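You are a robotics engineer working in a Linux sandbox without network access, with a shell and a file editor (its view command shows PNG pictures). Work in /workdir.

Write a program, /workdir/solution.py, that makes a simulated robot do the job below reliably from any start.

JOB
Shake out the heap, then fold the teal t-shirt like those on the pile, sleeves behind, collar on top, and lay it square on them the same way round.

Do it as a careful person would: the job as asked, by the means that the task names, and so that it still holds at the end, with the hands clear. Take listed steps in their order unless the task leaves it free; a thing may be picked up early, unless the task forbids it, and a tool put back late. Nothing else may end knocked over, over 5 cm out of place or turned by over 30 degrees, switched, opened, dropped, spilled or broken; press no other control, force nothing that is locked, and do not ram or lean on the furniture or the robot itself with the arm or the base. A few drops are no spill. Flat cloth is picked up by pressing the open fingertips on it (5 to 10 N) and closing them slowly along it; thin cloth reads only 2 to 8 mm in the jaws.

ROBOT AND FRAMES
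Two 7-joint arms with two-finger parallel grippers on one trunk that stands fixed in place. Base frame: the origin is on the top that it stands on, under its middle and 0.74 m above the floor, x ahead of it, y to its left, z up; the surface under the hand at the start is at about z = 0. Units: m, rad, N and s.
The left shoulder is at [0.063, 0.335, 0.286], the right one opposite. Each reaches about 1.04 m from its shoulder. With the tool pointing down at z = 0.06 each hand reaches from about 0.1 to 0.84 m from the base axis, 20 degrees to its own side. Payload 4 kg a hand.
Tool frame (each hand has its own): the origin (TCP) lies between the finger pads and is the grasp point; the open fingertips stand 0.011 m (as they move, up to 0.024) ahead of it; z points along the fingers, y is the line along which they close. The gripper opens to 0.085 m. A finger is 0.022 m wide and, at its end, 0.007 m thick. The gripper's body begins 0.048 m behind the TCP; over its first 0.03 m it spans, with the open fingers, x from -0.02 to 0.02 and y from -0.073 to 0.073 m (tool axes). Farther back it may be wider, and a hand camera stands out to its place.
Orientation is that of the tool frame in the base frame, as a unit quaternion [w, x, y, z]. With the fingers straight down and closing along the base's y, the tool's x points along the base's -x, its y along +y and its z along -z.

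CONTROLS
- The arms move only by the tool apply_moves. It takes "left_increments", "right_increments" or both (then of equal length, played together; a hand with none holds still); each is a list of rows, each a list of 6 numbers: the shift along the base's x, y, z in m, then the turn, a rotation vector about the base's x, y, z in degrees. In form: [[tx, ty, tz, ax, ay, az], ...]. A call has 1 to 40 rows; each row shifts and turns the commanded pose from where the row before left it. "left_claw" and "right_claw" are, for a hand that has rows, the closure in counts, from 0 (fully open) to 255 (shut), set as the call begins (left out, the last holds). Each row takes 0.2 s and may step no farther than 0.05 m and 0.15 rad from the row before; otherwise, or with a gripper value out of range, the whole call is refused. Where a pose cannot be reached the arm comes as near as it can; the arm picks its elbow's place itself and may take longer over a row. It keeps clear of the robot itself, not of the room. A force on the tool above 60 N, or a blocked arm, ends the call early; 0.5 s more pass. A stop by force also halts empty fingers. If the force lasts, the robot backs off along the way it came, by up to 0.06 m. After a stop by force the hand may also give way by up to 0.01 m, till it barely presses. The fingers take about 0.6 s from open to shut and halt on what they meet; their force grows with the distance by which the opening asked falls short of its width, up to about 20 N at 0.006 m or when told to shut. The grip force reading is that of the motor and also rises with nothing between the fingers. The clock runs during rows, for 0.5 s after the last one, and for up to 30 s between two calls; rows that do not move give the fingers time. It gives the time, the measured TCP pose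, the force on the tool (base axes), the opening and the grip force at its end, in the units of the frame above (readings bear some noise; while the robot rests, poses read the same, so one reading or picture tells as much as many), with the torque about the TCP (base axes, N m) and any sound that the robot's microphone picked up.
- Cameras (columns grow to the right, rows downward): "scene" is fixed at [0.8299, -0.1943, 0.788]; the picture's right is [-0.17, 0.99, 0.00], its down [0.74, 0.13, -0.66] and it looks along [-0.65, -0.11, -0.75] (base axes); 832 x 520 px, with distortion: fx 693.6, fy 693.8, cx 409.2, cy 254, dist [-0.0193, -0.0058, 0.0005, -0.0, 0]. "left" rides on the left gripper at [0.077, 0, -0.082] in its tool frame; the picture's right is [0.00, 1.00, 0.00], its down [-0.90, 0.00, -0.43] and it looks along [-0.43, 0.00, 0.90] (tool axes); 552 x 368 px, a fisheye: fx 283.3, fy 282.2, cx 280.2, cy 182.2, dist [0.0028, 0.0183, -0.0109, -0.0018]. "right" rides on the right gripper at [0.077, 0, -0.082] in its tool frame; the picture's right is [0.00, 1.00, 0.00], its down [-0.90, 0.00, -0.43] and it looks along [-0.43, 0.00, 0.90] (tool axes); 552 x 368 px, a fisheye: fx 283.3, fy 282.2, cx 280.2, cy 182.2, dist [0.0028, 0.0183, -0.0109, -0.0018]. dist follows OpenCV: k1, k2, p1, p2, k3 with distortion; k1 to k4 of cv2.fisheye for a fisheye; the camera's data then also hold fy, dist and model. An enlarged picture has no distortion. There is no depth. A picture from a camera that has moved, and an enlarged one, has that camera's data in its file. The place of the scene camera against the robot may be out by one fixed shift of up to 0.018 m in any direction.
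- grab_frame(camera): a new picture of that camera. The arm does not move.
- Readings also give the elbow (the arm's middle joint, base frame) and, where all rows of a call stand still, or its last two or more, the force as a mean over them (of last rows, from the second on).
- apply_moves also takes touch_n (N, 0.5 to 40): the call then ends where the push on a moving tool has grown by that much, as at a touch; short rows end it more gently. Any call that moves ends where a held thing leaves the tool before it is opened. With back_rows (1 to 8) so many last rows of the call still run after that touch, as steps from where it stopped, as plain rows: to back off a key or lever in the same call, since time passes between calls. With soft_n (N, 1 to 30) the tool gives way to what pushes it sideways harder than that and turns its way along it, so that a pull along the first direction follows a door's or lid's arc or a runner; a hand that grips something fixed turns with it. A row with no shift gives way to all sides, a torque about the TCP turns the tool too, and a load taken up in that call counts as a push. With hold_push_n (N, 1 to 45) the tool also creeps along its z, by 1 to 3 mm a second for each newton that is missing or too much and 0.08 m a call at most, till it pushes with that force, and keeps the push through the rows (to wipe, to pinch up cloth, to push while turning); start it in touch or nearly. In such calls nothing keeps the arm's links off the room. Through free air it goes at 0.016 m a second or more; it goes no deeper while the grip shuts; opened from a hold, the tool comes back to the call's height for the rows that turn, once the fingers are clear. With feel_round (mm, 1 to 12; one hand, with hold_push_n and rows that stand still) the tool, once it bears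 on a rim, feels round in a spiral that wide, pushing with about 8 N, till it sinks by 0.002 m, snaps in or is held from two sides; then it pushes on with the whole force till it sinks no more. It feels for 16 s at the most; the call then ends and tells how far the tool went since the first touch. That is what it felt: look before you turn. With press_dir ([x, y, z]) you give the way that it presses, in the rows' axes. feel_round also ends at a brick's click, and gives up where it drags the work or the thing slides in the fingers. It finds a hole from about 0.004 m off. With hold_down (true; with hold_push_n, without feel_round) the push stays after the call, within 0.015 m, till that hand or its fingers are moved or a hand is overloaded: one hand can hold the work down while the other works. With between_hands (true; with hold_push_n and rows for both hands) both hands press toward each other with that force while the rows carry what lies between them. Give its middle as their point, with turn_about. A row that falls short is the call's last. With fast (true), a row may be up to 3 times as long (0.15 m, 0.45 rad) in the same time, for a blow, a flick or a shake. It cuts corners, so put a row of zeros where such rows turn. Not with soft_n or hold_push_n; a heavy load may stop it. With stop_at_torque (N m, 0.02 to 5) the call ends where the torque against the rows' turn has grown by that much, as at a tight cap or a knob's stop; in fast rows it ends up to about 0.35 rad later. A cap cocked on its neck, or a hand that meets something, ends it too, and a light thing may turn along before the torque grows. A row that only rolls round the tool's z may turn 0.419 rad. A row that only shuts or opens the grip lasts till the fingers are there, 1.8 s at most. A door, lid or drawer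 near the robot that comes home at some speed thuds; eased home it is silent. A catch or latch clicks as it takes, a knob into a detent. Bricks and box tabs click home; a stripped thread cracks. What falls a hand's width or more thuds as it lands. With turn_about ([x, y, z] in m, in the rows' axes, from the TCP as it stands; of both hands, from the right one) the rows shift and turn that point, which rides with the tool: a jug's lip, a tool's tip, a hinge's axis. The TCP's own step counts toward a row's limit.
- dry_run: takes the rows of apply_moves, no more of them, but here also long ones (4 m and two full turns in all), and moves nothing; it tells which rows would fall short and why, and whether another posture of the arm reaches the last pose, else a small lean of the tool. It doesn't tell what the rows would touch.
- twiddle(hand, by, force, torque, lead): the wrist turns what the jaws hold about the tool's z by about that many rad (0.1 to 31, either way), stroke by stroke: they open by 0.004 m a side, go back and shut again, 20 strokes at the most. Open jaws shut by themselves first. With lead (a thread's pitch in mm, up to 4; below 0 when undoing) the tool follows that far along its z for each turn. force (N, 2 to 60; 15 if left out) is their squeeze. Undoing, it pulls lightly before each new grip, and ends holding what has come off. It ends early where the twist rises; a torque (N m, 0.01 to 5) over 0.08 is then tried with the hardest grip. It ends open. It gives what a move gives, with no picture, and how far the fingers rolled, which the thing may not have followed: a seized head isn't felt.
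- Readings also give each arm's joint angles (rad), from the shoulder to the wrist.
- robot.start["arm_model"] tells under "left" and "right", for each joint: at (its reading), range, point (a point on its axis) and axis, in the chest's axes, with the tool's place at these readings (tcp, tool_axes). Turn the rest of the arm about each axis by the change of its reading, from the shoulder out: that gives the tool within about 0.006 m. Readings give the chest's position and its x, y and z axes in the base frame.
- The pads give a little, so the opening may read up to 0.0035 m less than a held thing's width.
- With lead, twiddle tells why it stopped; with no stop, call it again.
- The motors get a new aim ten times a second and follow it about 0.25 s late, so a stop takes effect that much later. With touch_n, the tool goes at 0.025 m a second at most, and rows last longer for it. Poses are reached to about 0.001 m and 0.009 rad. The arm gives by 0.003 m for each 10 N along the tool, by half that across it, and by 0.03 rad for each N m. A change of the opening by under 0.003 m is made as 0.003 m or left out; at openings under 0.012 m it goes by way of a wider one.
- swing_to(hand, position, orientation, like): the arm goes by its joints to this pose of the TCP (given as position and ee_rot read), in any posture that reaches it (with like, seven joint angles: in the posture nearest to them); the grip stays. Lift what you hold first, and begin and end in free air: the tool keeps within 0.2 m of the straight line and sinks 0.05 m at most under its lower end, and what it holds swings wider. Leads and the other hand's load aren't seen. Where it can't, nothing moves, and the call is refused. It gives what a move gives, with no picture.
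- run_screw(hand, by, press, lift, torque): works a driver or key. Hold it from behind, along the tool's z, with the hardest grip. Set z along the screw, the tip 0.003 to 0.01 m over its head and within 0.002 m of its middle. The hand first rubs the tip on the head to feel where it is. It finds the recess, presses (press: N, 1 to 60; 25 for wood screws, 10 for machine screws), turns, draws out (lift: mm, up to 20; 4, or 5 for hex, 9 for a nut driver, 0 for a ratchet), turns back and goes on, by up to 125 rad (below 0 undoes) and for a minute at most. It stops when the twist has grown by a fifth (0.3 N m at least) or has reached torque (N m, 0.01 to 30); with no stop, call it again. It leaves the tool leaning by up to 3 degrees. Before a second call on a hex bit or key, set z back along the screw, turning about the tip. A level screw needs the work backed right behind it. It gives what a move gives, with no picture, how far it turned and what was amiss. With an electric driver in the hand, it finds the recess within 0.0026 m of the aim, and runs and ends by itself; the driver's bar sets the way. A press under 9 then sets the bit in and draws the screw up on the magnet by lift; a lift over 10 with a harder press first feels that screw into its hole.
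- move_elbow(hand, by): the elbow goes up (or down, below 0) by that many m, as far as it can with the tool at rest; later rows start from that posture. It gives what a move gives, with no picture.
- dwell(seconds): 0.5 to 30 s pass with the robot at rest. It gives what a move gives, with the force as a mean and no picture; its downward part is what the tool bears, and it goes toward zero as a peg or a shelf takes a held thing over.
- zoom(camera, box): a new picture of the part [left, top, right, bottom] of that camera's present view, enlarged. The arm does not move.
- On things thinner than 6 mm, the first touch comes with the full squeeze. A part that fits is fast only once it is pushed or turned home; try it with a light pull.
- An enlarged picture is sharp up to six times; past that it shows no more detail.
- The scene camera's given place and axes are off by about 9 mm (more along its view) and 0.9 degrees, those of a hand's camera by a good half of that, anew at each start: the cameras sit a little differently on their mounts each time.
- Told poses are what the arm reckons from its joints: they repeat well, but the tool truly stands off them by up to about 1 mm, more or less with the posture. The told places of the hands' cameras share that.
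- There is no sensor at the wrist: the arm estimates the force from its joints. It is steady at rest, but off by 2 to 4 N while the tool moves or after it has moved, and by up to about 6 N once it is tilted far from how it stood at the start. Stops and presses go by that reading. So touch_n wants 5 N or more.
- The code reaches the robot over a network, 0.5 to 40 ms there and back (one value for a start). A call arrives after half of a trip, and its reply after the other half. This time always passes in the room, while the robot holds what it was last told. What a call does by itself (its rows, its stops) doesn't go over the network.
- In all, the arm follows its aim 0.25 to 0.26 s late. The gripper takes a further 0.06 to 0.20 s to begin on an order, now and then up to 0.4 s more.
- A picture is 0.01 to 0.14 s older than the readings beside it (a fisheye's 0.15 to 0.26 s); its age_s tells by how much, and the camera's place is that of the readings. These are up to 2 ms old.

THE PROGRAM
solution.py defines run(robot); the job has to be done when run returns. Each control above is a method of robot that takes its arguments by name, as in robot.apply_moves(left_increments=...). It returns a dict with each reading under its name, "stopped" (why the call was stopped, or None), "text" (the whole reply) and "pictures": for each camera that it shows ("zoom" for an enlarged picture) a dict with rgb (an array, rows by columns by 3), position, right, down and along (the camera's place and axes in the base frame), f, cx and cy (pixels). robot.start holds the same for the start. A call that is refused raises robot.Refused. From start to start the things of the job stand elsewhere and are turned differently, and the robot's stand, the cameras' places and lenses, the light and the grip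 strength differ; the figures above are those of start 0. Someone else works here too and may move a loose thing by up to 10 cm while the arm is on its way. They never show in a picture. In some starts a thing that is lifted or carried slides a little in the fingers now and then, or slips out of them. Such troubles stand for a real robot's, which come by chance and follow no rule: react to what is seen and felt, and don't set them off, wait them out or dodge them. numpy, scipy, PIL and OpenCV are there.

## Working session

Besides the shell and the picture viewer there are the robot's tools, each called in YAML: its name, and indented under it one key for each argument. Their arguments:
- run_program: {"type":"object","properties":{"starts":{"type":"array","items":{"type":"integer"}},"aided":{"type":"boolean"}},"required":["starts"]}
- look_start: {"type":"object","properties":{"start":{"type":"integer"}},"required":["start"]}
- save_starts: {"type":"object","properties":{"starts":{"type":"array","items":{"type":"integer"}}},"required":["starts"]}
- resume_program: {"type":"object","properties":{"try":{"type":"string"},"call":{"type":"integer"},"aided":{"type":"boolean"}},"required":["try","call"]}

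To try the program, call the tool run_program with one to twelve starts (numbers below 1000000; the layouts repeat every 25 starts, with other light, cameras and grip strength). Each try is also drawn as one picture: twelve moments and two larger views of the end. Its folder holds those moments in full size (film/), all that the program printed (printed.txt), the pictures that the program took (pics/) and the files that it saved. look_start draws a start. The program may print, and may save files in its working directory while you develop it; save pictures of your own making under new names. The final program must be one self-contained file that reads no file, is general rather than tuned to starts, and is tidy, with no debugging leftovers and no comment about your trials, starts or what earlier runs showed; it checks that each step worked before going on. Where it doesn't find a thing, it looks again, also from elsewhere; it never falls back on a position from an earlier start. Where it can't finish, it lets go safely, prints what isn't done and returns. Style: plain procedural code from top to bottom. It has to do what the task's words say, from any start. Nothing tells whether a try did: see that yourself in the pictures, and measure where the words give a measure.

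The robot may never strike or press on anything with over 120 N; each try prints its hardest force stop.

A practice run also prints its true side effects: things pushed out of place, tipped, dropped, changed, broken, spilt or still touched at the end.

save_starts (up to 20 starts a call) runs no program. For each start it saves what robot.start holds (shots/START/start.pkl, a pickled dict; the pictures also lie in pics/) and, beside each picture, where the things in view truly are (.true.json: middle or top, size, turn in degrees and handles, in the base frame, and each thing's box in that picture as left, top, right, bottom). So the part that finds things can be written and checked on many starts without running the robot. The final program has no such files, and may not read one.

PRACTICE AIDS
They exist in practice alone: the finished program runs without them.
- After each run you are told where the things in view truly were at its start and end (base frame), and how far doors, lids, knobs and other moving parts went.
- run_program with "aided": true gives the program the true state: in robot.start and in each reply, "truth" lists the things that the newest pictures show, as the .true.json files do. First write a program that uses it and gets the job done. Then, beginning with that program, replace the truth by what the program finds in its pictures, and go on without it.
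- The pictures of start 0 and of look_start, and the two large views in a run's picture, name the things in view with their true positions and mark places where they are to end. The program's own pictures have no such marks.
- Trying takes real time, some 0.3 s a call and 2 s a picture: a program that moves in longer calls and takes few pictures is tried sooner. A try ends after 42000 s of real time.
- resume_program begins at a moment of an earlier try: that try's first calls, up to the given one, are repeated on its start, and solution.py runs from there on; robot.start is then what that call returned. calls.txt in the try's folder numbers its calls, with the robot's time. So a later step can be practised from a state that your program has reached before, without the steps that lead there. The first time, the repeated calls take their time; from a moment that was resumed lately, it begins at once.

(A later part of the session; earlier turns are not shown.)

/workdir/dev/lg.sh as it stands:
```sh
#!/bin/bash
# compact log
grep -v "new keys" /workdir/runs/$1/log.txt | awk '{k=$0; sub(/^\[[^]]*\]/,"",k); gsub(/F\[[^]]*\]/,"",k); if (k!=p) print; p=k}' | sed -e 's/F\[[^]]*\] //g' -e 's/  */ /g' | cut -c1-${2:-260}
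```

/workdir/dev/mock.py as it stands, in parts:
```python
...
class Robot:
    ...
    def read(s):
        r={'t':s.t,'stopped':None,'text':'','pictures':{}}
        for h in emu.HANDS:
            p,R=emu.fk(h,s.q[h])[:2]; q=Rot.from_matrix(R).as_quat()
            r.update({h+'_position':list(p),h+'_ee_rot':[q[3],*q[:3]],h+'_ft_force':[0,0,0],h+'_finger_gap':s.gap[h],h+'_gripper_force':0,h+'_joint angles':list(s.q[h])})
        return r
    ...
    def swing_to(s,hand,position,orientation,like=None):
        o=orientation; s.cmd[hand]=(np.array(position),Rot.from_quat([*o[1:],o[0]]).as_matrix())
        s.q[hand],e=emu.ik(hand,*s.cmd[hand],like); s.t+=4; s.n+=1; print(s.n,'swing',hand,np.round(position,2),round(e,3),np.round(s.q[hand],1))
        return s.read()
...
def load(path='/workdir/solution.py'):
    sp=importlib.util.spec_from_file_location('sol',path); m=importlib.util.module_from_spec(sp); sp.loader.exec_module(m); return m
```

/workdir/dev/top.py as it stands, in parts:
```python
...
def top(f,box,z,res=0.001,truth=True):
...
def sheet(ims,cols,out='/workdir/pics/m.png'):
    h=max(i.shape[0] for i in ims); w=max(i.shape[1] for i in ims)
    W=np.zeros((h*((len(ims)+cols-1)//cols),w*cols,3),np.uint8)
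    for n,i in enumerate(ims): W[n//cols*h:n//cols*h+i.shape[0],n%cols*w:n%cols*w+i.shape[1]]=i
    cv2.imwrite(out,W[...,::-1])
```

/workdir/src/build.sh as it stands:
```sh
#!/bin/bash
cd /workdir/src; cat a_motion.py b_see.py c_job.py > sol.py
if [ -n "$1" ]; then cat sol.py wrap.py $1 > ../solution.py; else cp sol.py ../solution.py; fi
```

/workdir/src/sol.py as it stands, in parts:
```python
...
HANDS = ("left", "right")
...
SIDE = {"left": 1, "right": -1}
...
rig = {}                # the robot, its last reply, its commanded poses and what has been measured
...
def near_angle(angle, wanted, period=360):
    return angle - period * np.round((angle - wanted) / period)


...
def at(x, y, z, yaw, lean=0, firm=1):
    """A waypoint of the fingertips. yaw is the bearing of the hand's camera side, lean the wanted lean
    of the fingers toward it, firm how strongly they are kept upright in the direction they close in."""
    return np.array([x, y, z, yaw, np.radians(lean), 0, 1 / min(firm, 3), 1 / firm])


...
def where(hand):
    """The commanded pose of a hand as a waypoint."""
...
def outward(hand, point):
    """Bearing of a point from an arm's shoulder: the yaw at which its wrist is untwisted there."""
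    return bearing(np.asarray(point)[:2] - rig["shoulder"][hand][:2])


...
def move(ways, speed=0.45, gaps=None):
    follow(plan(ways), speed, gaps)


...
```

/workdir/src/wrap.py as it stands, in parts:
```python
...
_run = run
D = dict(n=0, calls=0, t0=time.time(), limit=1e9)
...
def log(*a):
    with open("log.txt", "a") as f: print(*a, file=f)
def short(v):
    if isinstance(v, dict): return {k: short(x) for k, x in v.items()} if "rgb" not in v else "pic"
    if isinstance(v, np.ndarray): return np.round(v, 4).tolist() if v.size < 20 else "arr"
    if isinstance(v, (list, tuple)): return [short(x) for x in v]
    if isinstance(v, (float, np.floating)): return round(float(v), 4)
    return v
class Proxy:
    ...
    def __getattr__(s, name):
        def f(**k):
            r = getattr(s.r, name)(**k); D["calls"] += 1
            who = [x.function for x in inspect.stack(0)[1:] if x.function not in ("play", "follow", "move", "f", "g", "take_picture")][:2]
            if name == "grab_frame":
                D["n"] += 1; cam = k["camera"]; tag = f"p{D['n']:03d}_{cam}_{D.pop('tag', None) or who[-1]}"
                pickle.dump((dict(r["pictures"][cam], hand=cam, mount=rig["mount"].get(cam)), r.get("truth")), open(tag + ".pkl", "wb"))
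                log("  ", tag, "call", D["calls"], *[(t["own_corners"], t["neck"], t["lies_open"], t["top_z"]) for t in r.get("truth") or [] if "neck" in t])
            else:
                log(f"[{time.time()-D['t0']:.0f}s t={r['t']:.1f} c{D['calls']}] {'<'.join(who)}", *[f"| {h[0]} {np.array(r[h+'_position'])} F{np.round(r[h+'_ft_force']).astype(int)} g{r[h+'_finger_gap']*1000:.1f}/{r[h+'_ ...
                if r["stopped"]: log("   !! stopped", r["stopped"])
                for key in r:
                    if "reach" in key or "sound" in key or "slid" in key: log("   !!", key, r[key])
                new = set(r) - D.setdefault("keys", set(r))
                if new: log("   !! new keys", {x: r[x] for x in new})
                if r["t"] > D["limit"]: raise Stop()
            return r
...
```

View /workdir/pics/m.png

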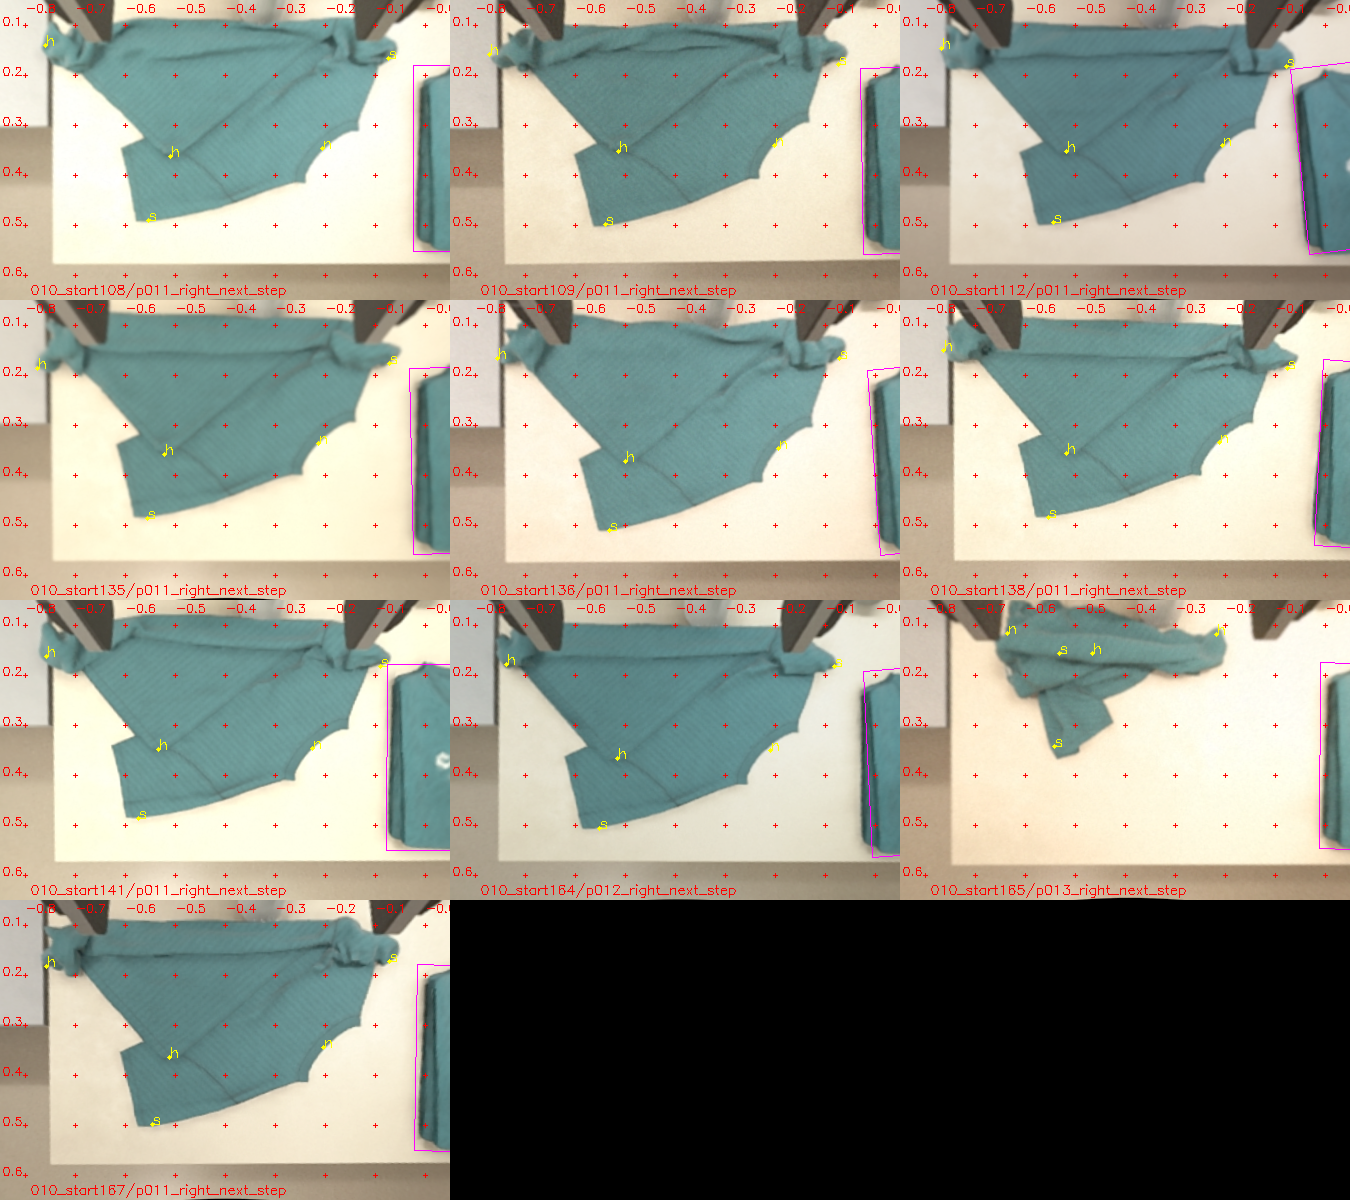

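```bash
cd /workdir; for s in 138 165; do echo == $s; dev/lg.sh 010_start$s 215 | sed -n '22,200p' | grep -v find_pile | sed -e 's/q\[[^]]*\]//g' | head -52; done
```

```text
== 138
 -> find_tip [0.232, -0.224]
 -> grip_on_tip [0.2514, -0.2355, 130]
[23s t=26.6 c21] pick_up<next_step | l [ 0.252 -0.236 0.274] g85.1/0  | r [ 0.301 -0.717 0.325] g85.1/0 
[23s t=27.7 c22] pinch<pick_up | l [ 0.252 -0.235 0.156] g75.2/0  | r [ 0.301 -0.717 0.325] g85.1/0 
[29s t=28.8 c23] pinch<pick_up | l [ 0.252 -0.235 0.039] g75.2/0  | r [ 0.301 -0.717 0.325] g85.1/0 
[51s t=29.9 c24] pinch<pick_up | l [ 0.252 -0.236 0.017] g75.9/1  | r [ 0.301 -0.717 0.325] g85.1/0 
[78s t=31.2 c25] pinch<pick_up | l [ 0.252 -0.237 0.026] g22.0/0  | r [ 0.301 -0.717 0.325] g85.1/0 
[170s t=35.4 c26] shake<shake_out | l [ 0.368 -0.229 0.883] g6.4/8  | r [ 0.3 -0.72 0.324] g85.1/0 
[320s t=43.1 c27] shake<shake_out | l [ 0.369 -0.229 0.883] g6.4/8  | r [ 0.3 -0.72 0.324] g85.1/0 
[354s t=44.8 c28] take_lowest_corner<shake_out | l [ 0.322 -0.448 0.8 ] g6.4/8  | r [ 0.3 -0.72 0.324] g85.1/0 
[422s t=48.4 c29] take_lowest_corner<shake_out | l [ 0.37 -0.048 0.617] g6.4/8  | r [ 0.38 -0.535 0.303] g85.1/0 
 p008_right_shake_out call 31 ([[0.422, -0.213, 0.013], [0.349, -0.059, 0.117], [0.375, -0.043, 0.59], [0.342, -0.112, 0.001]], [0.376, 0.02, 0.333], 0.08, 0.636)
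 -> grip_on_tip [0.4135, -0.1857, 100]
[491s t=52.1 c32] pinch<take_lowest_corner | l [ 0.37 -0.048 0.618] g6.4/8  | r [ 0.413 -0.187 0.155] g65.1/0 
[512s t=53.2 c33] pinch<take_lowest_corner | l [ 0.37 -0.048 0.617] g6.4/8  | r [ 0.414 -0.187 0.037] g65.1/0 
[546s t=55.1 c34] pinch<take_lowest_corner | l [ 0.37 -0.048 0.617] g6.4/8  | r [ 0.414 -0.187 0.018] g65.6/0 
[570s t=56.3 c35] pinch<take_lowest_corner | l [ 0.37 -0.048 0.617] g6.4/8  | r [ 0.414 -0.186 0.024] g6.8/2 
 -> take_lowest_corner 0.6675
[667s t=61.2 c36] spread<shake_out | l [ 0.672 -0.091 0.518] g6.4/8  | r [ 0.671 -0.758 0.516] g4.4/21 
 p009_scene_spread call 37 ([[0.673, -0.787, 0.523], [0.728, -0.502, 0.178], [0.688, -0.081, 0.498], [0.628, -0.526, 0.044]], [0.662, -0.199, 0.227], 0.18, 0.531)
[804s t=67.2 c38] spread<shake_out | l [ 0.165 -0.1 0.045] g5.9/7  | r [ 0.165 -0.72 0.044] g4.4/20 
 p010_scene_spread call 39 ([[0.166, -0.75, 0.036], [0.356, -0.517, 0.017], [0.169, -0.081, 0.025], [0.484, -0.554, 0.009]], [0.334, -0.212, 0.002], 0.49, 0.062)
[832s t=68.4 c40] set_jaws<let_go | l [ 0.165 -0.101 0.044] g49.5/0  | r [ 0.165 -0.72 0.044] g49.9/0 
[859s t=69.6 c41] let_go<spread | l [ 0.165 -0.101 0.174] g49.5/0  | r [ 0.164 -0.72 0.174] g49.9/0 
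[906s t=72.1 c42] look_down<next_step | l [0.379 0.1 0.324] g85.1/0  | r [ 0.35 -0.391 0.484] g85.1/0 
 p011_right_next_step call 44 ([[0.15, -0.764, 0.007], [0.356, -0.517, 0.017], [0.185, -0.076, 0.014], [0.484, -0.554, 0.009]], [0.334, -0.212, 0.002], 0.49, 0.063)
 -> find_half_fold None
 -> find_shoulders {'left': [0.1649, -0.0861, -46.7695], 'right': [0.4306, -0.3994, -68.6796]}
[969s t=76.7 c45] pinch<fold_in_half | l [ 0.165 -0.086 0.154] g40.0/0  | r [ 0.43 -0.399 0.154] g40.5/0 
[996s t=78.6 c46] pinch<fold_in_half | l [ 0.165 -0.087 0.037] g40.0/0  | r [ 0.43 -0.399 0.036] g40.5/0 
[1012s t=79.5 c47] pinch<fold_in_half | l [ 0.165 -0.087 0.023] g40.0/0  | r [ 0.431 -0.4 0.025] g40.7/1 
[1034s t=80.7 c48] pinch<fold_in_half | l [ 0.165 -0.087 0.025] g4.4/20  | r [ 0.43 -0.4 0.026] g3.3/21 
[1094s t=84.1 c49] fold_in_half<next_step | l [ 0.265 -0.172 0.649] g4.0/21  | r [ 0.264 -0.587 0.651] g3.3/21 
 p012_right_fold_in_half call 50 ([[0.225, -0.587, 0.037], [0.317, -0.185, 0.154], [0.271, -0.194, 0.636], [0.284, -0.64, 0.514]], [0.311, -0.437, 0.509], 0.14, 0.674)
[1106s t=84.8 c51] set_jaws<fold_in_half | l [ 0.265 -0.172 0.649] g4.0/21  | r [ 0.264 -0.587 0.651] g3.3/20 
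[1162s t=88.5 c52] fold_in_half<next_step | l [ 0.571 -0.179 0.348] g4.0/20  | r [ 0.574 -0.594 0.35 ] g3.3/21 
 p013_right_fold_in_half call 53 ([[0.23, -0.594, 0.002], [0.394, -0.189, 0.002], [0.576, -0.195, 0.329], [0.598, -0.644, 0.208]], [0.621, -0.438, 0.212], 0.44, 0.37)
[1220s t=91.6 c54] fold_in_half<next_step | l [ 0.243 -0.185 0.03 ] g4.0/21  | r [ 0.244 -0.595 0.03 ] g3.5/21 
 p014_right_fold_in_half call 55 ([[0.189, -0.595, 0.002], [0.351, -0.18, 0.002], [0.244, -0.195, 0.006], [0.334, -0.644, 0.001]], [0.364, -0.449, 0.013], 0.38, 0.049)
[1242s t=92.7 c56] set_jaws<let_go | l [ 0.244 -0.185 0.03 ] g35.2/0  | r [ 0.243 -0.595 0.029] g35.2/0 
[1266s t=94.6 c57] let_go<fold_in_half | l [ 0.244 -0.185 0.173] g35.2/0  | r [ 0.244 -0.595 0.174] g35.6/0 
[1268s t=97.6 c58] look_down<next_step | l [0.38 0.099 0.324] g85.1/0  | r [ 0.35 -0.39 0.483] g85.1/0 
[1269s t=98.6 c59] look_down<next_step | l [0.38 0.099 0.323] g85.1/0  | r [ 0.35 -0.39 0.483] g85.1/0 
 p015_right_next_step call 60 ([[0.194, -0.598, 0.002], [0.351, -0.18, 0.002], [0.249, -0.187, 0.041], [0.34, -0.644, 0.001]], [0.365, -0.449, 0.011], 0.38, 0.047)
 -> find_half_fold None
 -> find_tip [0.224, -0.174]
 -> grip_on_tip [0.232, -0.1949, 110]
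[1272s t=100.9 c61] pick_up<next_step | l [0.36 0.42 0.323] g85.1/0  | r [ 0.233 -0.196 0.273] g85.1/0 
[1273s t=102.1 c62] pinch<pick_up | l [0.36 0.419 0.323] g85.1/0  | r [ 0.233 -0.196 0.155] g75.2/0 
[1274s t=104.5 c63] pinch<pick_up | l [0.36 0.419 0.323] g85.1/0  | r [ 0.23 -0.188 0.037] g75.2/0 
[1276s t=106.3 c64] pinch<pick_up | l [0.36 0.419 0.323] g85.1/0  | r [ 0.231 -0.191 0.017] g75.2/0 
[1290s t=107.6 c65] pinch<pick_up | l [0.36 0.419 0.323] g85.1/0  | r [ 0.231 -0.189 0.027] g5.3/20 
== 165
[22s t=26.3 c21] pick_up<next_step | l [0.36 0.42 0.324] g85.1/0  | r [ 0.355 -0.383 0.274] g85.1/0 
[23s t=27.3 c22] pinch<pick_up | l [0.36 0.42 0.324] g85.1/0  | r [ 0.356 -0.384 0.156] g75.1/0 
[48s t=28.5 c23] pinch<pick_up | l [0.36 0.42 0.324] g85.1/0  | r [ 0.356 -0.384 0.039] g75.5/1 
[90s t=29.8 c24] pinch<pick_up | l [0.36 0.42 0.324] g85.1/0  | r [ 0.359 -0.385 0.02 ] g79.9/7 
[187s t=32.4 c25] pinch<pick_up | l [0.36 0.42 0.324] g85.1/0  | r [ 0.361 -0.384 0.034] g17.8/21 
[370s t=38.1 c26] shake<shake_out | l [0.36 0.42 0.324] g85.1/0  | r [ 0.357 -0.247 0.889] g10.7/21 
[571s t=45.6 c27] shake<shake_out | l [0.36 0.42 0.324] g85.1/0  | r [ 0.357 -0.247 0.888] g10.7/21 
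[624s t=47.6 c28] take_lowest_corner<shake_out | l [0.36 0.42 0.324] g85.1/0  | r [ 0.306 -0.202 0.796] g10.7/21 
[777s t=53.7 c29] take_lowest_corner<shake_out | l [ 0.38 -0.084 0.302] g85.1/0  | r [ 0.367 -0.55 0.619] g10.4/20 
 p008_left_shake_out call 31 ([[0.245, -0.541, 0.234], [0.348, -0.506, 0.386], [0.306, -0.598, 0.372], [0.364, -0.538, 0.281]], [0.386, -0.61, 0.564], 0.08, 0.641)
[952s t=60.2 c32] take_lowest_corner<shake_out | l [ 0.38 -0.084 0.302] g85.1/0  | r [ 0.367 -0.551 0.469] g10.4/20 
[975s t=61.2 c33] take_lowest_corner<shake_out | l [ 0.38 -0.083 0.303] g85.1/0  | r [ 0.368 -0.551 0.469] g10.4/21 
 p009_left_shake_out call 34 ([[0.245, -0.534, 0.084], [0.35, -0.503, 0.237], [0.307, -0.596, 0.222], [0.365, -0.533, 0.132]], [0.387, -0.61, 0.415], 0.08, 0.492)
[1100s t=66.8 c35] take_lowest_corner<shake_out | l [ 0.38 -0.084 0.302] g85.1/0  | r [ 0.367 -0.551 0.32 ] g10.4/21 
[1122s t=67.8 c36] take_lowest_corner<shake_out | l [ 0.38 -0.083 0.303] g85.1/0  | r [ 0.367 -0.551 0.32 ] g10.4/20 
 p010_left_shake_out call 37 ([[0.206, -0.463, 0.008], [0.347, -0.501, 0.087], [0.306, -0.593, 0.071], [0.344, -0.483, 0.01]], [0.387, -0.609, 0.264], 0.1, 0.343)
 -> grip_on_tip [0.2577, -0.4282, 0]
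[1178s t=70.4 c38] pinch<take_lowest_corner | l [ 0.258 -0.422 0.154] g65.1/0  | r [ 0.367 -0.551 0.32 ] g10.4/21 
[1203s t=71.5 c39] pinch<take_lowest_corner | l [ 0.254 -0.426 0.04 ] g65.1/0  | r [ 0.367 -0.551 0.32 ] g10.4/20 
[1224s t=72.4 c40] pinch<take_lowest_corner | l [ 0.255 -0.425 0.023] g65.5/1  | r [ 0.367 -0.551 0.32 ] g10.4/19 
[1261s t=73.9 c41] pinch<take_lowest_corner | l [ 0.255 -0.424 0.03 ] g4.8/16  | r [ 0.367 -0.551 0.32 ] g10.4/20 
 -> take_lowest_corner 0.372
[1371s t=78.3 c42] spread<shake_out | l [ 0.674 -0.221 0.514] g4.8/25  | r [ 0.677 -0.6 0.522] g10.0/20 
 p011_scene_spread call 43 ([[0.689, -0.229, 0.445], [0.701, -0.457, 0.346], [0.639, -0.552, 0.272], [0.709, -0.502, 0.191]], [0.674, -0.631, 0.448], 0.13, 0.545)
[1510s t=83.7 c44] spread<shake_out | l [ 0.167 -0.233 0.044] g4.8/25  | r [ 0.165 -0.606 0.048] g10.0/19 
 p012_scene_spread call 45 ([[0.124, -0.213, 0.01], [0.156, -0.466, 0.001], [0.156, -0.532, 0.001], [0.341, -0.541, 0.005]], [0.121, -0.622, 0.019], 0.2, 0.088)
[1555s t=85.4 c46] set_jaws<let_go | l [ 0.167 -0.232 0.044] g50.3/0  | r [ 0.165 -0.606 0.048] g50.0/0 
[1582s t=87.3 c47] let_go<spread | l [ 0.168 -0.233 0.173] g50.3/0  | r [ 0.165 -0.606 0.175] g50.0/0 
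[1587s t=89.8 c48] look_down<next_step | l [0.381 0.1 0.323] g85.1/0  | r [ 0.35 -0.391 0.485] g85.1/0 
[1588s t=90.8 c49] look_down<next_step | l [0.381 0.1 0.324] g85.1/0  | r [ 0.35 -0.391 0.485] g85.1/0 
 p013_right_next_step call 50 ([[0.117, -0.218, 0.005], [0.156, -0.466, 0.001], [0.156, -0.532, 0.001], [0.341, -0.541, 0.005]], [0.116, -0.636, 0.01], 0.21, 0.106)
 -> find_half_fold None
 -> find_shoulders None
 -> find_tip [0.236, -0.61]
 -> grip_on_tip [0.2152, -0.6025, 120]
[1590s t=93.2 c51] pick_up<next_step | l [0.36 0.419 0.324] g85.1/0  | r [ 0.215 -0.602 0.275] g85.1/0 
[1591s t=94.8 c52] pinch<pick_up | l [0.36 0.419 0.324] g85.1/0  | r [ 0.215 -0.603 0.157] g75.1/0 
[1602s t=96.1 c53] pinch<pick_up | l [0.36 0.419 0.324] g85.1/0  | r [ 0.215 -0.603 0.039] g75.1/0 
[1619s t=97.3 c54] pinch<pick_up | l [0.36 0.419 0.324] g85.1/0  | r [ 0.215 -0.604 0.019] g75.9/2 
[1638s t=98.5 c55] pinch<pick_up | l [0.36 0.419 0.324] g85.1/0  | r [ 0.215 -0.604 0.027] g35.9/2 
[1653s t=99.4 c56] set_jaws<let_go | l [0.36 0.419 0.324] g85.1/0  | r [ 0.215 -0.604 0.026] g40.0/1 
[1665s t=100.5 c57] let_go<pinch | l [0.36 0.419 0.324] g85.1/0  | r [ 0.215 -0.603 0.175] g40.0/0 
[1676s t=102.2 c58] look_down<next_step | l [0.379 0.099 0.324] g85.1/0  | r [ 0.35 -0.391 0.485] g85.1/0 
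[1677s t=103.2 c59] look_down<next_step | l [0.38 0.099 0.324] g85.1/0  | r [ 0.35 -0.391 0.485] g85.1/0 
 p014_right_next_step call 60 ([[0.125, -0.217, 0.006], [0.156, -0.466, 0.001], [0.156, -0.532, 0.001], [0.341, -0.541, 0.005]], [0.113, -0.637, 0.008], 0.22, 0.098)
 -> find_half_fold None
 -> find_shoulders None
 -> find_tip [0.356, -0.536]
 -> grip_on_tip [0.3347, -0.5279, 160]
[1679s t=105.6 c61] pick_up<next_step | l [0.36 0.418 0.324] g85.1/0  | r [ 0.333 -0.529 0.275] g85.1/0 
[1680s t=106.6 c62] pinch<pick_up | l [0.36 0.419 0.324] g85.1/0  | r [ 0.334 -0.528 0.158] g75.1/0 
[1681s t=107.8 c63] pinch<pick_up | l [0.36 0.419 0.324] g85.1/0  | r [ 0.335 -0.528 0.04 ] g75.1/0 
```

```bash
cd /workdir; dev/lg.sh 010_start164 215 | sed -n '20,40p' | grep -v find_pile | sed -e 's/q\[[^]]*\]//g'; grep -h -E "find_shoulders|true_up|table_edge" runs/010_*/log.txt | cut -c1-150; grep -h "^mount" runs/010_*/log.txt; for d in runs/010_*; do grep -A1 true_up $d/log.txt | tail -1 | cut -c1-130; python3 -c "
import pickle,glob
for f in glob.glob('$d/p002*'):
    print([(t['centre'],t['yaw']) for t in pickle.load(open(f,'rb'))[1] if 'own_corners' not in t and t['centre'][2]>0.02 and abs(t['centre'][1]-0.1)<0.1])"; done
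```

```text
 -> find_tip [0.23, -0.224]
 -> grip_on_tip [0.2498, -0.2349, 140]
[22s t=25.3 c21] pick_up<next_step | l [ 0.251 -0.234 0.274] g85.2/0  | r [ 0.301 -0.717 0.325] g85.2/0 
[23s t=27.1 c22] pinch<pick_up | l [ 0.249 -0.235 0.157] g75.1/0  | r [ 0.301 -0.717 0.325] g85.2/0 
[28s t=28.2 c23] pinch<pick_up | l [ 0.25 -0.235 0.038] g75.1/0  | r [ 0.301 -0.717 0.325] g85.2/0 
[63s t=30.1 c24] pinch<pick_up | l [ 0.25 -0.235 0.016] g75.7/1  | r [ 0.301 -0.717 0.325] g85.2/0 
[88s t=31.4 c25] pinch<pick_up | l [ 0.251 -0.235 0.027] g26.8/0  | r [ 0.301 -0.717 0.325] g85.2/0 
[107s t=32.3 c26] set_jaws<let_go | l [ 0.25 -0.234 0.025] g40.4/1  | r [ 0.301 -0.717 0.325] g85.2/0 
[126s t=33.5 c27] let_go<pinch | l [ 0.25 -0.235 0.174] g40.0/0  | r [ 0.301 -0.717 0.325] g85.2/0 
[127s t=36.0 c28] look_down<next_step | l [0.38 0.099 0.324] g85.2/0  | r [ 0.351 -0.331 0.484] g85.2/0 
 p008_right_next_step call 30 ([[0.347, -0.199, 0.009], [0.382, -0.302, 0.001], [0.247, -0.213, 0.001], [0.424, -0.218, 0.001]], [0.325, -0.4, 0.004], 0.11, 0.131)
 -> find_tip [0.228, -0.222]
 -> grip_on_tip [0.2484, -0.2341, 140]
[131s t=39.7 c31] pick_up<next_step | l [ 0.249 -0.234 0.275] g85.2/0  | r [ 0.3 -0.72 0.324] g85.2/0 
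[132s t=40.8 c32] pinch<pick_up | l [ 0.248 -0.234 0.157] g75.1/0  | r [ 0.3 -0.72 0.324] g85.2/0 
[135s t=41.9 c33] pinch<pick_up | l [ 0.249 -0.234 0.039] g75.1/0  | r [ 0.3 -0.72 0.324] g85.2/0 
[150s t=43.0 c34] pinch<pick_up | l [ 0.248 -0.233 0.016] g75.1/0  | r [ 0.3 -0.72 0.324] g85.2/0 
[180s t=44.5 c35] pinch<pick_up | l [ 0.249 -0.234 0.026] g8.5/5  | r [ 0.3 -0.72 0.324] g85.2/0 
[274s t=48.7 c36] shake<shake_out | l [ 0.369 -0.228 0.884] g6.0/13  | r [ 0.3 -0.719 0.324] g85.2/0 
  -> true_up_camera 0.0345
  -> find_table_edge 0.576
  -> find_shoulders {'left': [0.1662, -0.1011, -33.5471], 'right': [0.4404, -0.3947, -70.0714]}
  -> true_up_camera 0.0359
  -> find_table_edge 0.576
  -> find_shoulders {'left': [0.158, -0.0871, -61.1021], 'right': [0.4451, -0.3831, -69.9343]}
  -> true_up_camera 0.0361
  -> find_table_edge 0.576
  -> find_shoulders {'left': [0.1704, -0.0865, -48.3644], 'right': [0.441, -0.3906, -69.1529]}
  -> true_up_camera 0.0384
  -> find_table_edge 0.578
  -> find_shoulders {'left': [0.1669, -0.0869, -52.4513], 'right': [0.4331, -0.4016, -68.779]}
  -> true_up_camera 0.0354
  -> find_table_edge 0.576
  -> find_shoulders {'left': [0.1594, -0.0942, -46.1886], 'right': [0.453, -0.3774, -67.7429]}
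  -> true_up_camera 0.0348
  -> find_table_edge 0.574
  -> find_shoulders {'left': [0.1649, -0.0861, -46.7695], 'right': [0.4306, -0.3994, -68.6796]}
  -> true_up_camera 0.0358
  -> find_table_edge 0.576
  -> find_shoulders {'left': [0.1706, -0.1058, -47.2421], 'right': [0.4395, -0.414, -72.3451]}
  -> true_up_camera 0.0338
  -> find_table_edge 0.574
  -> find_shoulders {'left': [0.1744, -0.0936, -59.534], 'right': [0.4521, -0.3955, -68.6872]}
  -> true_up_camera 0.0377
  -> find_table_edge 0.578
  -> find_shoulders None
  -> find_shoulders None
  -> true_up_camera 0.0387
  -> find_table_edge 0.578
  -> find_shoulders {'left': [0.1683, -0.092, -72.0549], 'right': [0.4457, -0.3889, -69.725]}
mount [0. 0. 0. 0. 0. 0.]
mount [-0.001  0.001  0.001  0.     0.008  0.004]
mount [ 0.    -0.002 -0.001 -0.001  0.002  0.012]
mount [-0.002  0.002 -0.003 -0.004  0.003 -0.004]
mount [-0.001  0.003 -0.001  0.013  0.008  0.005]
mount [ 0.001  0.    -0.005  0.001  0.004  0.006]
mount [ 0.003  0.    -0.004  0.002 -0.002  0.   ]
mount [-0.003  0.003 -0.002  0.009  0.009  0.007]
mount [-0.002  0.001 -0.006 -0.    -0.007 -0.006]
mount [-0.003  0.003  0.001  0.002  0.01   0.006]
mount [0.001 0.001 0.002 0.003 0.005 0.006]
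[([0.364, 0.131, 0.029], 92.0)]
  -> find_pile {'middle': [0.3691, 0.1176], 'yaw': -0.0494, 'length': 0.3459, 'width': 0.269, 'top': 0.0345, 'print': [[0.3837, 0.
[([0.366, 0.119, 0.029], 90.0)]
  -> find_pile {'middle': [0.3738, 0.1162], 'yaw': 0.717, 'length': 0.3447, 'width': 0.2678, 'top': 0.0359, 'print': [[0.3885, 0.0
[([0.369, 0.116, 0.029], 91.0)]
  -> find_pile {'middle': [0.3626, 0.0912], 'yaw': 5.7617, 'length': 0.3477, 'width': 0.2701, 'top': 0.0361, 'print': [[0.3805, 0.
[([0.358, 0.091, 0.029], 96.0)]
  -> find_pile {'middle': [0.3745, 0.1131], 'yaw': 0.4575, 'length': 0.3461, 'width': 0.268, 'top': 0.0384, 'print': [[0.3898, 0.0
[([0.37, 0.115, 0.029], 91.0)]
  -> find_pile {'middle': [0.3686, 0.14], 'yaw': 3.4558, 'length': 0.345, 'width': 0.2689, 'top': 0.0354, 'print': [[0.3854, 0.105
[([0.365, 0.14, 0.029], 94.0)]
  -> find_pile {'middle': [0.3656, 0.1269], 'yaw': -2.912, 'length': 0.3447, 'width': 0.2675, 'top': 0.0348, 'print': [[0.3786, 0.
[([0.362, 0.13, 0.029], 87.0)]
  -> find_pile {'middle': [0.3683, 0.066], 'yaw': -0.0, 'length': 0.3474, 'width': 0.268, 'top': 0.0358, 'print': [[0.3827, 0.0305
[([0.364, 0.066, 0.029], 90.0)]
  -> find_pile {'middle': [0.373, 0.1274], 'yaw': 2.0426, 'length': 0.349, 'width': 0.2702, 'top': 0.0338, 'print': [[0.3896, 0.09
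[([0.37, 0.128, 0.029], 93.0)]
  -> find_pile {'middle': [0.3665, 0.1295], 'yaw': -0.5766, 'length': 0.3436, 'width': 0.2675, 'top': 0.0377, 'print': [[0.3799, 0
[([0.361, 0.132, 0.029], 90.0)]
  -> find_pile {'middle': [0.3694, 0.1219], 'yaw': -1.2812, 'length': 0.3494, 'width': 0.2719, 'top': 0.0387, 'print': [[0.3835, 0
[([0.366, 0.124, 0.029], 89.0)]
```

```bash
cd /workdir; python3 - <<'EOF'
import sys,glob; sys.path.insert(0,'dev')
from top import *
ims=[top(f,(0.05,0.65,-0.85,0.05),0.004,0.0015) for f in ['runs/010_start138/p015_right_next_step.pkl','runs/010_start141/p015_right_next_step.pkl','runs/007_start5/p005_right_diag.pkl','runs/010_start165/p007_right_next_step.pkl']]
for f in ['runs/010_start107/p001_right_measure_pile.pkl','runs/010_start108/p012_right_side.pkl']:
    ims.append(pickle.load(open(f,'rb'))[0]['rgb'])
sheet(ims,2)
EOF
```

```text
(no output)
```

View /workdir/pics/m.png

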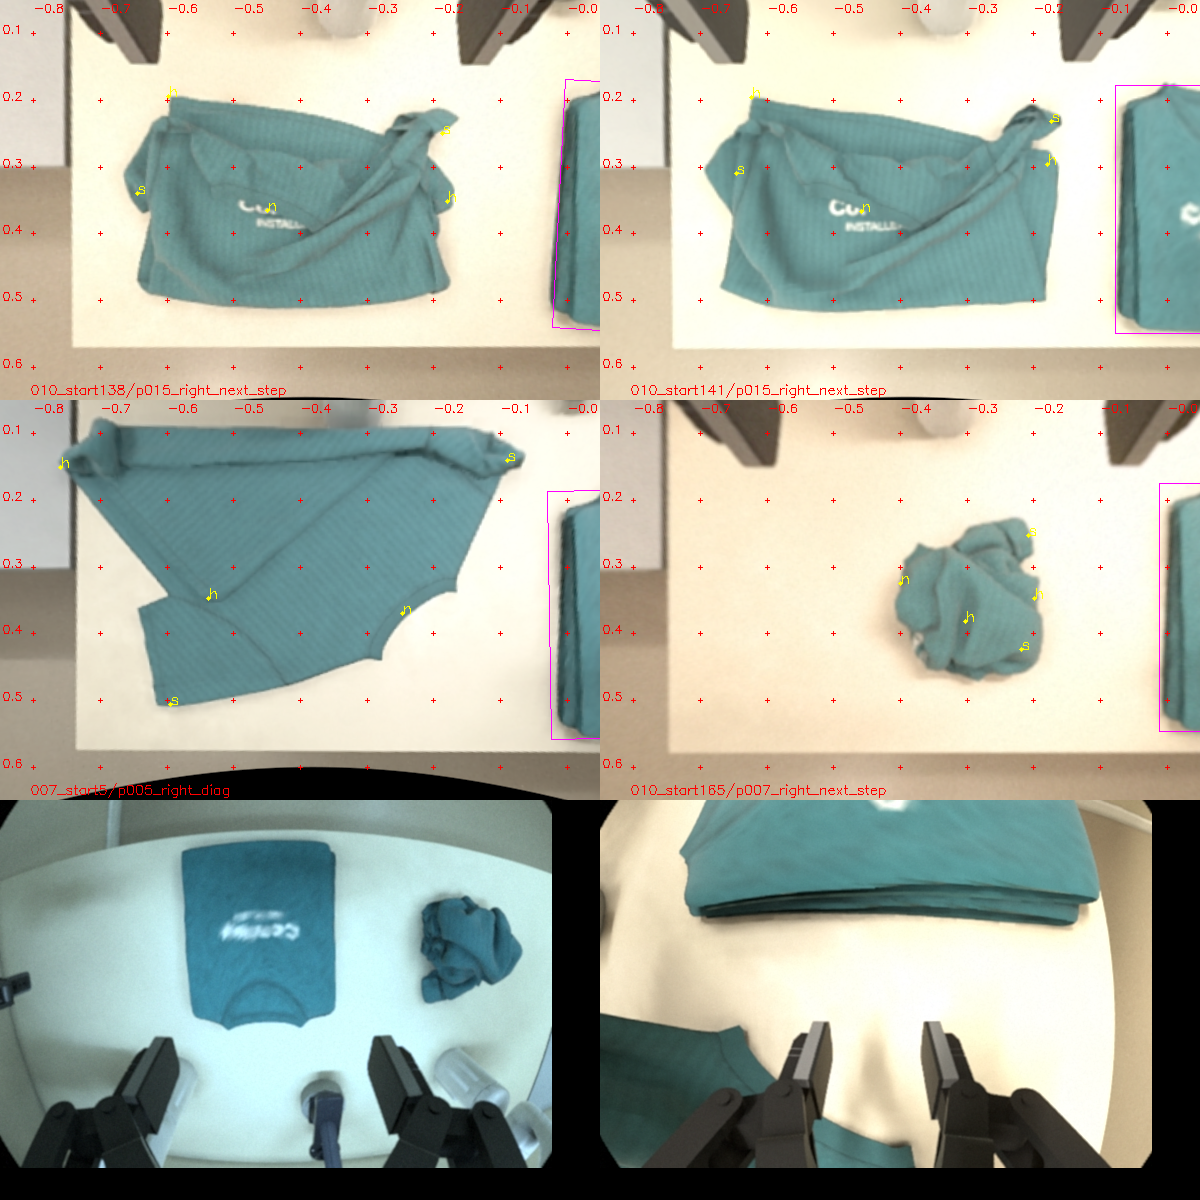

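```bash
cd /workdir; grep -n "def set_arms" -A48 dev/l1.py; dev/lg.sh 010_start108 | grep -o -E "c[0-9]+\] [a-z_<]*|q\[[^]]*\]" | paste - - - | head -32
```

```text
98:def set_arms(start):
99-    S["arm"] = {}
100-    c = np.array(start["chest position"]); A = np.array(start["chest axes"])
101-    for h in HANDS:
102-        m = start["arm_model"][h]
103-        ax = np.array(m["axis"]) @ A
104-        S["arm"][h] = dict(at=np.array(m["at"]), range=np.array(m["range"]), point=np.array(m["point"]) @ A + c,
105-                           axis=ax / np.linalg.norm(ax, axis=1)[:, None], tcp=np.array(m["tcp"]) @ A + c,
106-                           R=(np.array(m["tool_axes"]) @ A).T)
107-
108-def fk(h, q):
109-    m = S["arm"][h]
110-    R = np.eye(3); t = np.zeros(3); pts = np.zeros((7, 3)); axs = np.zeros((7, 3))
111-    for i in range(7):
112-        pts[i] = R @ m["point"][i] + t; axs[i] = R @ m["axis"][i]
113-        Q = cv2.Rodrigues(axs[i] * (q[i] - m["at"][i]))[0]
114-        R = Q @ R; t = Q @ (t - pts[i]) + pts[i]
115-    return R @ m["tcp"] + t, R @ m["R"], pts, axs
116-
117-def ik(h, p, R, q0=None, iters=60):
118-    m = S["arm"][h]; lo, hi = m["range"].T
119-    mid = (lo + hi) / 2; half = (hi - lo) / 2
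120-    if q0 is None:
121-        w = np.array(p) - 0.31 * R[:, 2] - m["point"][0]
122-        q0 = np.array([np.arctan2(w[1], w[0]) * m["axis"][0][2], 0.4, 0, 1.4, 0, 0.8, 0])
123-    q = np.array(q0, float)
124-    for it in range(iters):
125-        p1, R1, pts, axs = fk(h, q)
126-        e = np.r_[p - p1, 0.3 * cv2.Rodrigues(R @ R1.T)[0].ravel()]
127-        J = np.vstack([np.cross(axs, p1 - pts).T, 0.3 * axs.T])
128-        Ji = J.T @ np.linalg.inv(J @ J.T + 1e-3 * np.eye(6))
129-        g = -0.3 * ((q - mid) / half) ** 5; g[2] -= 0.1 * q[2]
130-        dq = Ji @ e + (g - Ji @ (J @ g)) * (it < iters - 10)
131-        q = np.clip(q + dq * min(1, 0.4 / (np.abs(dq).max() + 1e-9)), lo + 0.02, hi - 0.02)
132-    return q, np.linalg.norm(e)
133-
134-def project(p, P):
135-    d=np.asarray(P,float)-p['position']
136-    x,y,z=d@p['right'],d@p['down'],d@p['along']
137-    k=p.get('dist'); fy=p.get('fy',p['f'])
138-    if p.get('model')=='fisheye':
139-        r=np.hypot(x,y)+1e-12; t=np.arctan2(r,z)
140-        td=t*(1+k[0]*t**2+k[1]*t**4+k[2]*t**6+k[3]*t**8)
141-        u,v=td*x/r,td*y/r; ok=t<1.15
142-    else:
143-        ok=z>0.01; z=np.where(ok,z,1); u,v=x/z,y/z
144-        r2=u*u+v*v; ok&=r2<2
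145-        if k is not None:
146-            s=1+k[0]*r2+k[1]*r2**2+k[4]*r2**3
c1] look_down<measure_pile	q[ 0.5 -0. 0.8 1.8 -0. 1.3 0.3]	q[ 0.8 0.5 -0.5 0.8 0.4 1.8 -1.2]
c4] survey<run	q[ 0.5 -0. 0.8 1.8 -0. 1.3 0.3]	q[ 0.8 0.5 -0.5 0.8 0.4 1.8 -1.2]
c6] survey<run	q[ 0.5 -0. 0.8 1.8 -0. 1.3 0.3]	q[ 0.7 0.7 -0.4 1.2 0.3 1.2 -1.6]
c9] survey<run	q[ 0.5 -0. 0.8 1.8 -0. 1.3 0.3]	q[-0.6 0.2 -1.5 2.4 0.6 0.1 -0.4]
c10] survey<run	q[ 0.5 -0. 0.8 1.8 -0. 1.3 0.3]	q[-0.5 0.2 -1.5 2.4 0.6 0.2 -0.4]
c12] survey<run	q[ 0.5 -0. 0.8 1.8 -0. 1.3 0.3]	q[ 0.5 0.9 -1.5 0.6 0.8 2. 1.3]
c13] survey<run	q[ 0.5 -0. 0.8 1.8 -0. 1.3 0.3]	q[ 0.5 0.9 -1.5 0.6 0.8 2. 1.3]
c15] look_down<survey	q[ 0.9 0.2 0.4 1.6 -0.1 1.4 0.3]	q[-1.2 -0.3 -0.7 1.5 -0.3 1.7 0.4]
c18] look_down<next_step	q[ 0.9 0.2 0.4 1.6 -0.1 1.4 0.3]	q[-1.2 -0.3 -0.7 1.5 -0.3 1.7 0.4]
c21] pick_up<next_step	q[ 1.3 0.7 0.2 0.9 -0.2 1.5 -0.3]	q[-1.4 0.4 -0.5 1.4 0.2 1.4 -0.7]
c22] pinch<pick_up	q[ 1.4 0.8 0.2 1.1 -0.2 1.2 -0.3]	q[-1.4 0.4 -0.5 1.4 0.2 1.4 -0.7]
c23] pinch<pick_up	q[ 1.3 0.9 0.2 1.3 -0.2 1. -0.2]	q[-1.4 0.4 -0.5 1.4 0.2 1.4 -0.7]
c24] pinch<pick_up	q[ 1.3 1. 0.2 1.3 -0.2 0.9 -0.2]	q[-1.4 0.4 -0.5 1.4 0.2 1.4 -0.7]
c25] pinch<pick_up	q[ 1.3 1. 0.2 1.3 -0.2 0.9 -0.2]	q[-1.4 0.4 -0.5 1.4 0.2 1.4 -0.7]
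c26] shake<shake_out	q[ 1.1 0.3 0.2 0.4 -0.2 1. 0.1]	q[-1.4 0.4 -0.5 1.4 0.2 1.4 -0.7]
c27] shake<shake_out	q[ 1.1 0.3 0.2 0.5 -0.2 1. 0. ]	q[-1.4 0.4 -0.5 1.4 0.2 1.4 -0.7]
c28] take_lowest_corner<shake_out	q[ 1.3 0.6 0.2 0.5 -0.2 0.5 0.1]	q[-1.4 0.4 -0.5 1.4 0.2 1.4 -0.7]
c29] take_lowest_corner<shake_out	q[ 1.3 -0. 0.4 1.2 0. 1.2 -0. ]	q[-1.2 0.3 -0.6 1.6 0. 1.4 -1. ]
c32] pinch<take_lowest_corner	q[ 1.3 -0. 0.4 1.2 0. 1.2 -0. ]	q[-0. 0.5 -0.6 1.9 0.3 0.9 -2.3]
c33] pinch<take_lowest_corner	q[ 1.3 -0. 0.4 1.2 0. 1.2 -0. ]	q[ 0.1 0.7 -0.4 2. 0.5 0.5 -2.5]
c34] pinch<take_lowest_corner	q[ 1.3 -0. 0.4 1.2 0. 1.2 -0. ]	q[ 0.2 0.7 -0.4 2.1 0.6 0.5 -2.6]
c35] pinch<take_lowest_corner	q[ 1.3 -0. 0.4 1.2 0. 1.2 -0. ]	q[ 0.1 0.7 -0.4 2.1 0.6 0.5 -2.6]
c36] spread<shake_out	q[ 0.7 0.7 0.5 0.5 -0.5 1.3 1. ]	q[-0.7 0.7 -0.6 0.4 0.5 1.4 -1. ]
c38] spread<shake_out	q[ 1.7 0.7 0.5 1.9 -0.5 0.7 0.6]	q[-1.7 0.7 -0.5 2. 0.6 0.6 -0.7]
c40] set_jaws<let_go	q[ 1.7 0.7 0.5 1.9 -0.5 0.7 0.6]	q[-1.7 0.7 -0.5 2. 0.6 0.6 -0.7]
c41] let_go<spread	q[ 1.8 0.5 0.6 1.7 -0.3 1. 0.5]	q[-1.8 0.5 -0.7 1.8 0.4 1. -0.6]
c42] look_down<next_step	q[ 1.4 0.3 1. 1.6 -0.2 1.4 0.4]	q[-1.6 -0.3 -0.9 1.4 -0.4 1.8 0.7]
c45] pinch<fold_in_half	q[ 1.9 0.6 0.8 1.8 -0.5 1. -0.3]	q[-2.5 -0.9 -1.6 1.9 -0.9 1.3 -0.1]
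c46] pinch<fold_in_half	q[ 1.8 0.8 0.7 1.9 -0.7 0.7 -0.1]	q[-2.6 -1. -1.9 2. -1.2 1.1 0.1]
c47] pinch<fold_in_half	q[ 1.7 0.8 0.6 1.9 -0.7 0.7 -0.1]	q[-2.6 -1.1 -1.9 2. -1.2 1.1 0.1]
c48] pinch<fold_in_half	q[ 1.7 0.8 0.6 1.9 -0.7 0.7 -0.1]	q[-2.6 -1.1 -1.9 2. -1.2 1.1 0.1]
c49] fold_in_half<next_step	q[ 1.9 0.5 0.9 1.6 -0.4 1.3 -0.3]	q[-2.4 -0.7 -1.4 1.8 -0.7 1.5 -0.2]
```

```bash
cd /workdir/src; python3 - <<'EOF'
s=open('wrap.py').read()
s=s.replace('''            r = getattr(s.r, name)(**k); D["calls"] += 1
''','''            try: r = getattr(s.r, name)(**k)
            except s.Refused as e:
                log("   !! refused", name, e); raise
            D["calls"] += 1
            with open("trace.pkl", "ab") as o: pickle.dump((name, k, {x: r[x] for x in r if x not in ("pictures", "truth")}), o)
''')
s=s.replace('''new = set(r) - D.setdefault("keys", set(r))''','''new = {x for x in set(r) - D.setdefault("keys", set(r)) if "mean" not in x and "reach" not in x}''')
s=s.replace('''{'<'.join(who)}"''','''{'' if name == 'apply_moves' else name} {'<'.join(who)}"''')
s=s.replace('''def short(v):''','''_print = print
def print(*a):
    log("PRINT", *a); D["prints"] = D.get("prints", 0) + 1
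    if D["prints"] <= 3: _print(*a)
def short(v):''')
open('wrap.py','w').write(s)
EOF
cat > x2.py <<'EOF'
def experiment(robot):
    global next_step, stand_clear, STEPS
    STEPS = 1
    def natural(hand):
        w = where(hand); tcp, frame = rig["aim"][hand]
        b = outward(hand, tcp - rig["links"][2] * frame[:, 2])
        q = Rotation.from_matrix(frame).as_quat()
        like = [-SIDE[hand] * np.radians(b), 0.3, 0, 1.4, 0, 1.2, -SIDE[hand] * np.radians(near_angle(w[3], b) - b)]
        rig["reply"] = robot.swing_to(hand=hand, position=tcp.tolist(), orientation=[q[3], *q[:3]], like=like)
        log("like", np.round(like, 1))
    def next_step(job):
        rng = np.random.default_rng(D["start"])
        for i in range(30):
            try:
                move({"right": [at(rng.uniform(0.25, 0.55), rng.uniform(-0.7, -0.1), rng.uniform(0.22, 0.5), rng.uniform(-90, 30))],
                      "left": [at(rng.uniform(0.25, 0.55), rng.uniform(0.1, 0.5), rng.uniform(0.3, 0.5), rng.uniform(-90, 30))]})
            except RuntimeError as e: log(e)
            if i % 10 == 4:
                for h in HANDS:
                    log("elbow", rig["reply"][h + "_elbow"])
                    rig["reply"] = robot.move_elbow(hand=h, by=0.3); log(rig["reply"]["text"][:200], rig["reply"][h + "_elbow"])
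            if i % 10 == 9:
                for h in HANDS: natural(h)
    def stand_clear(): pass
    _run(robot)
EOF
./build.sh x2.py
```

```text
(no output)
```

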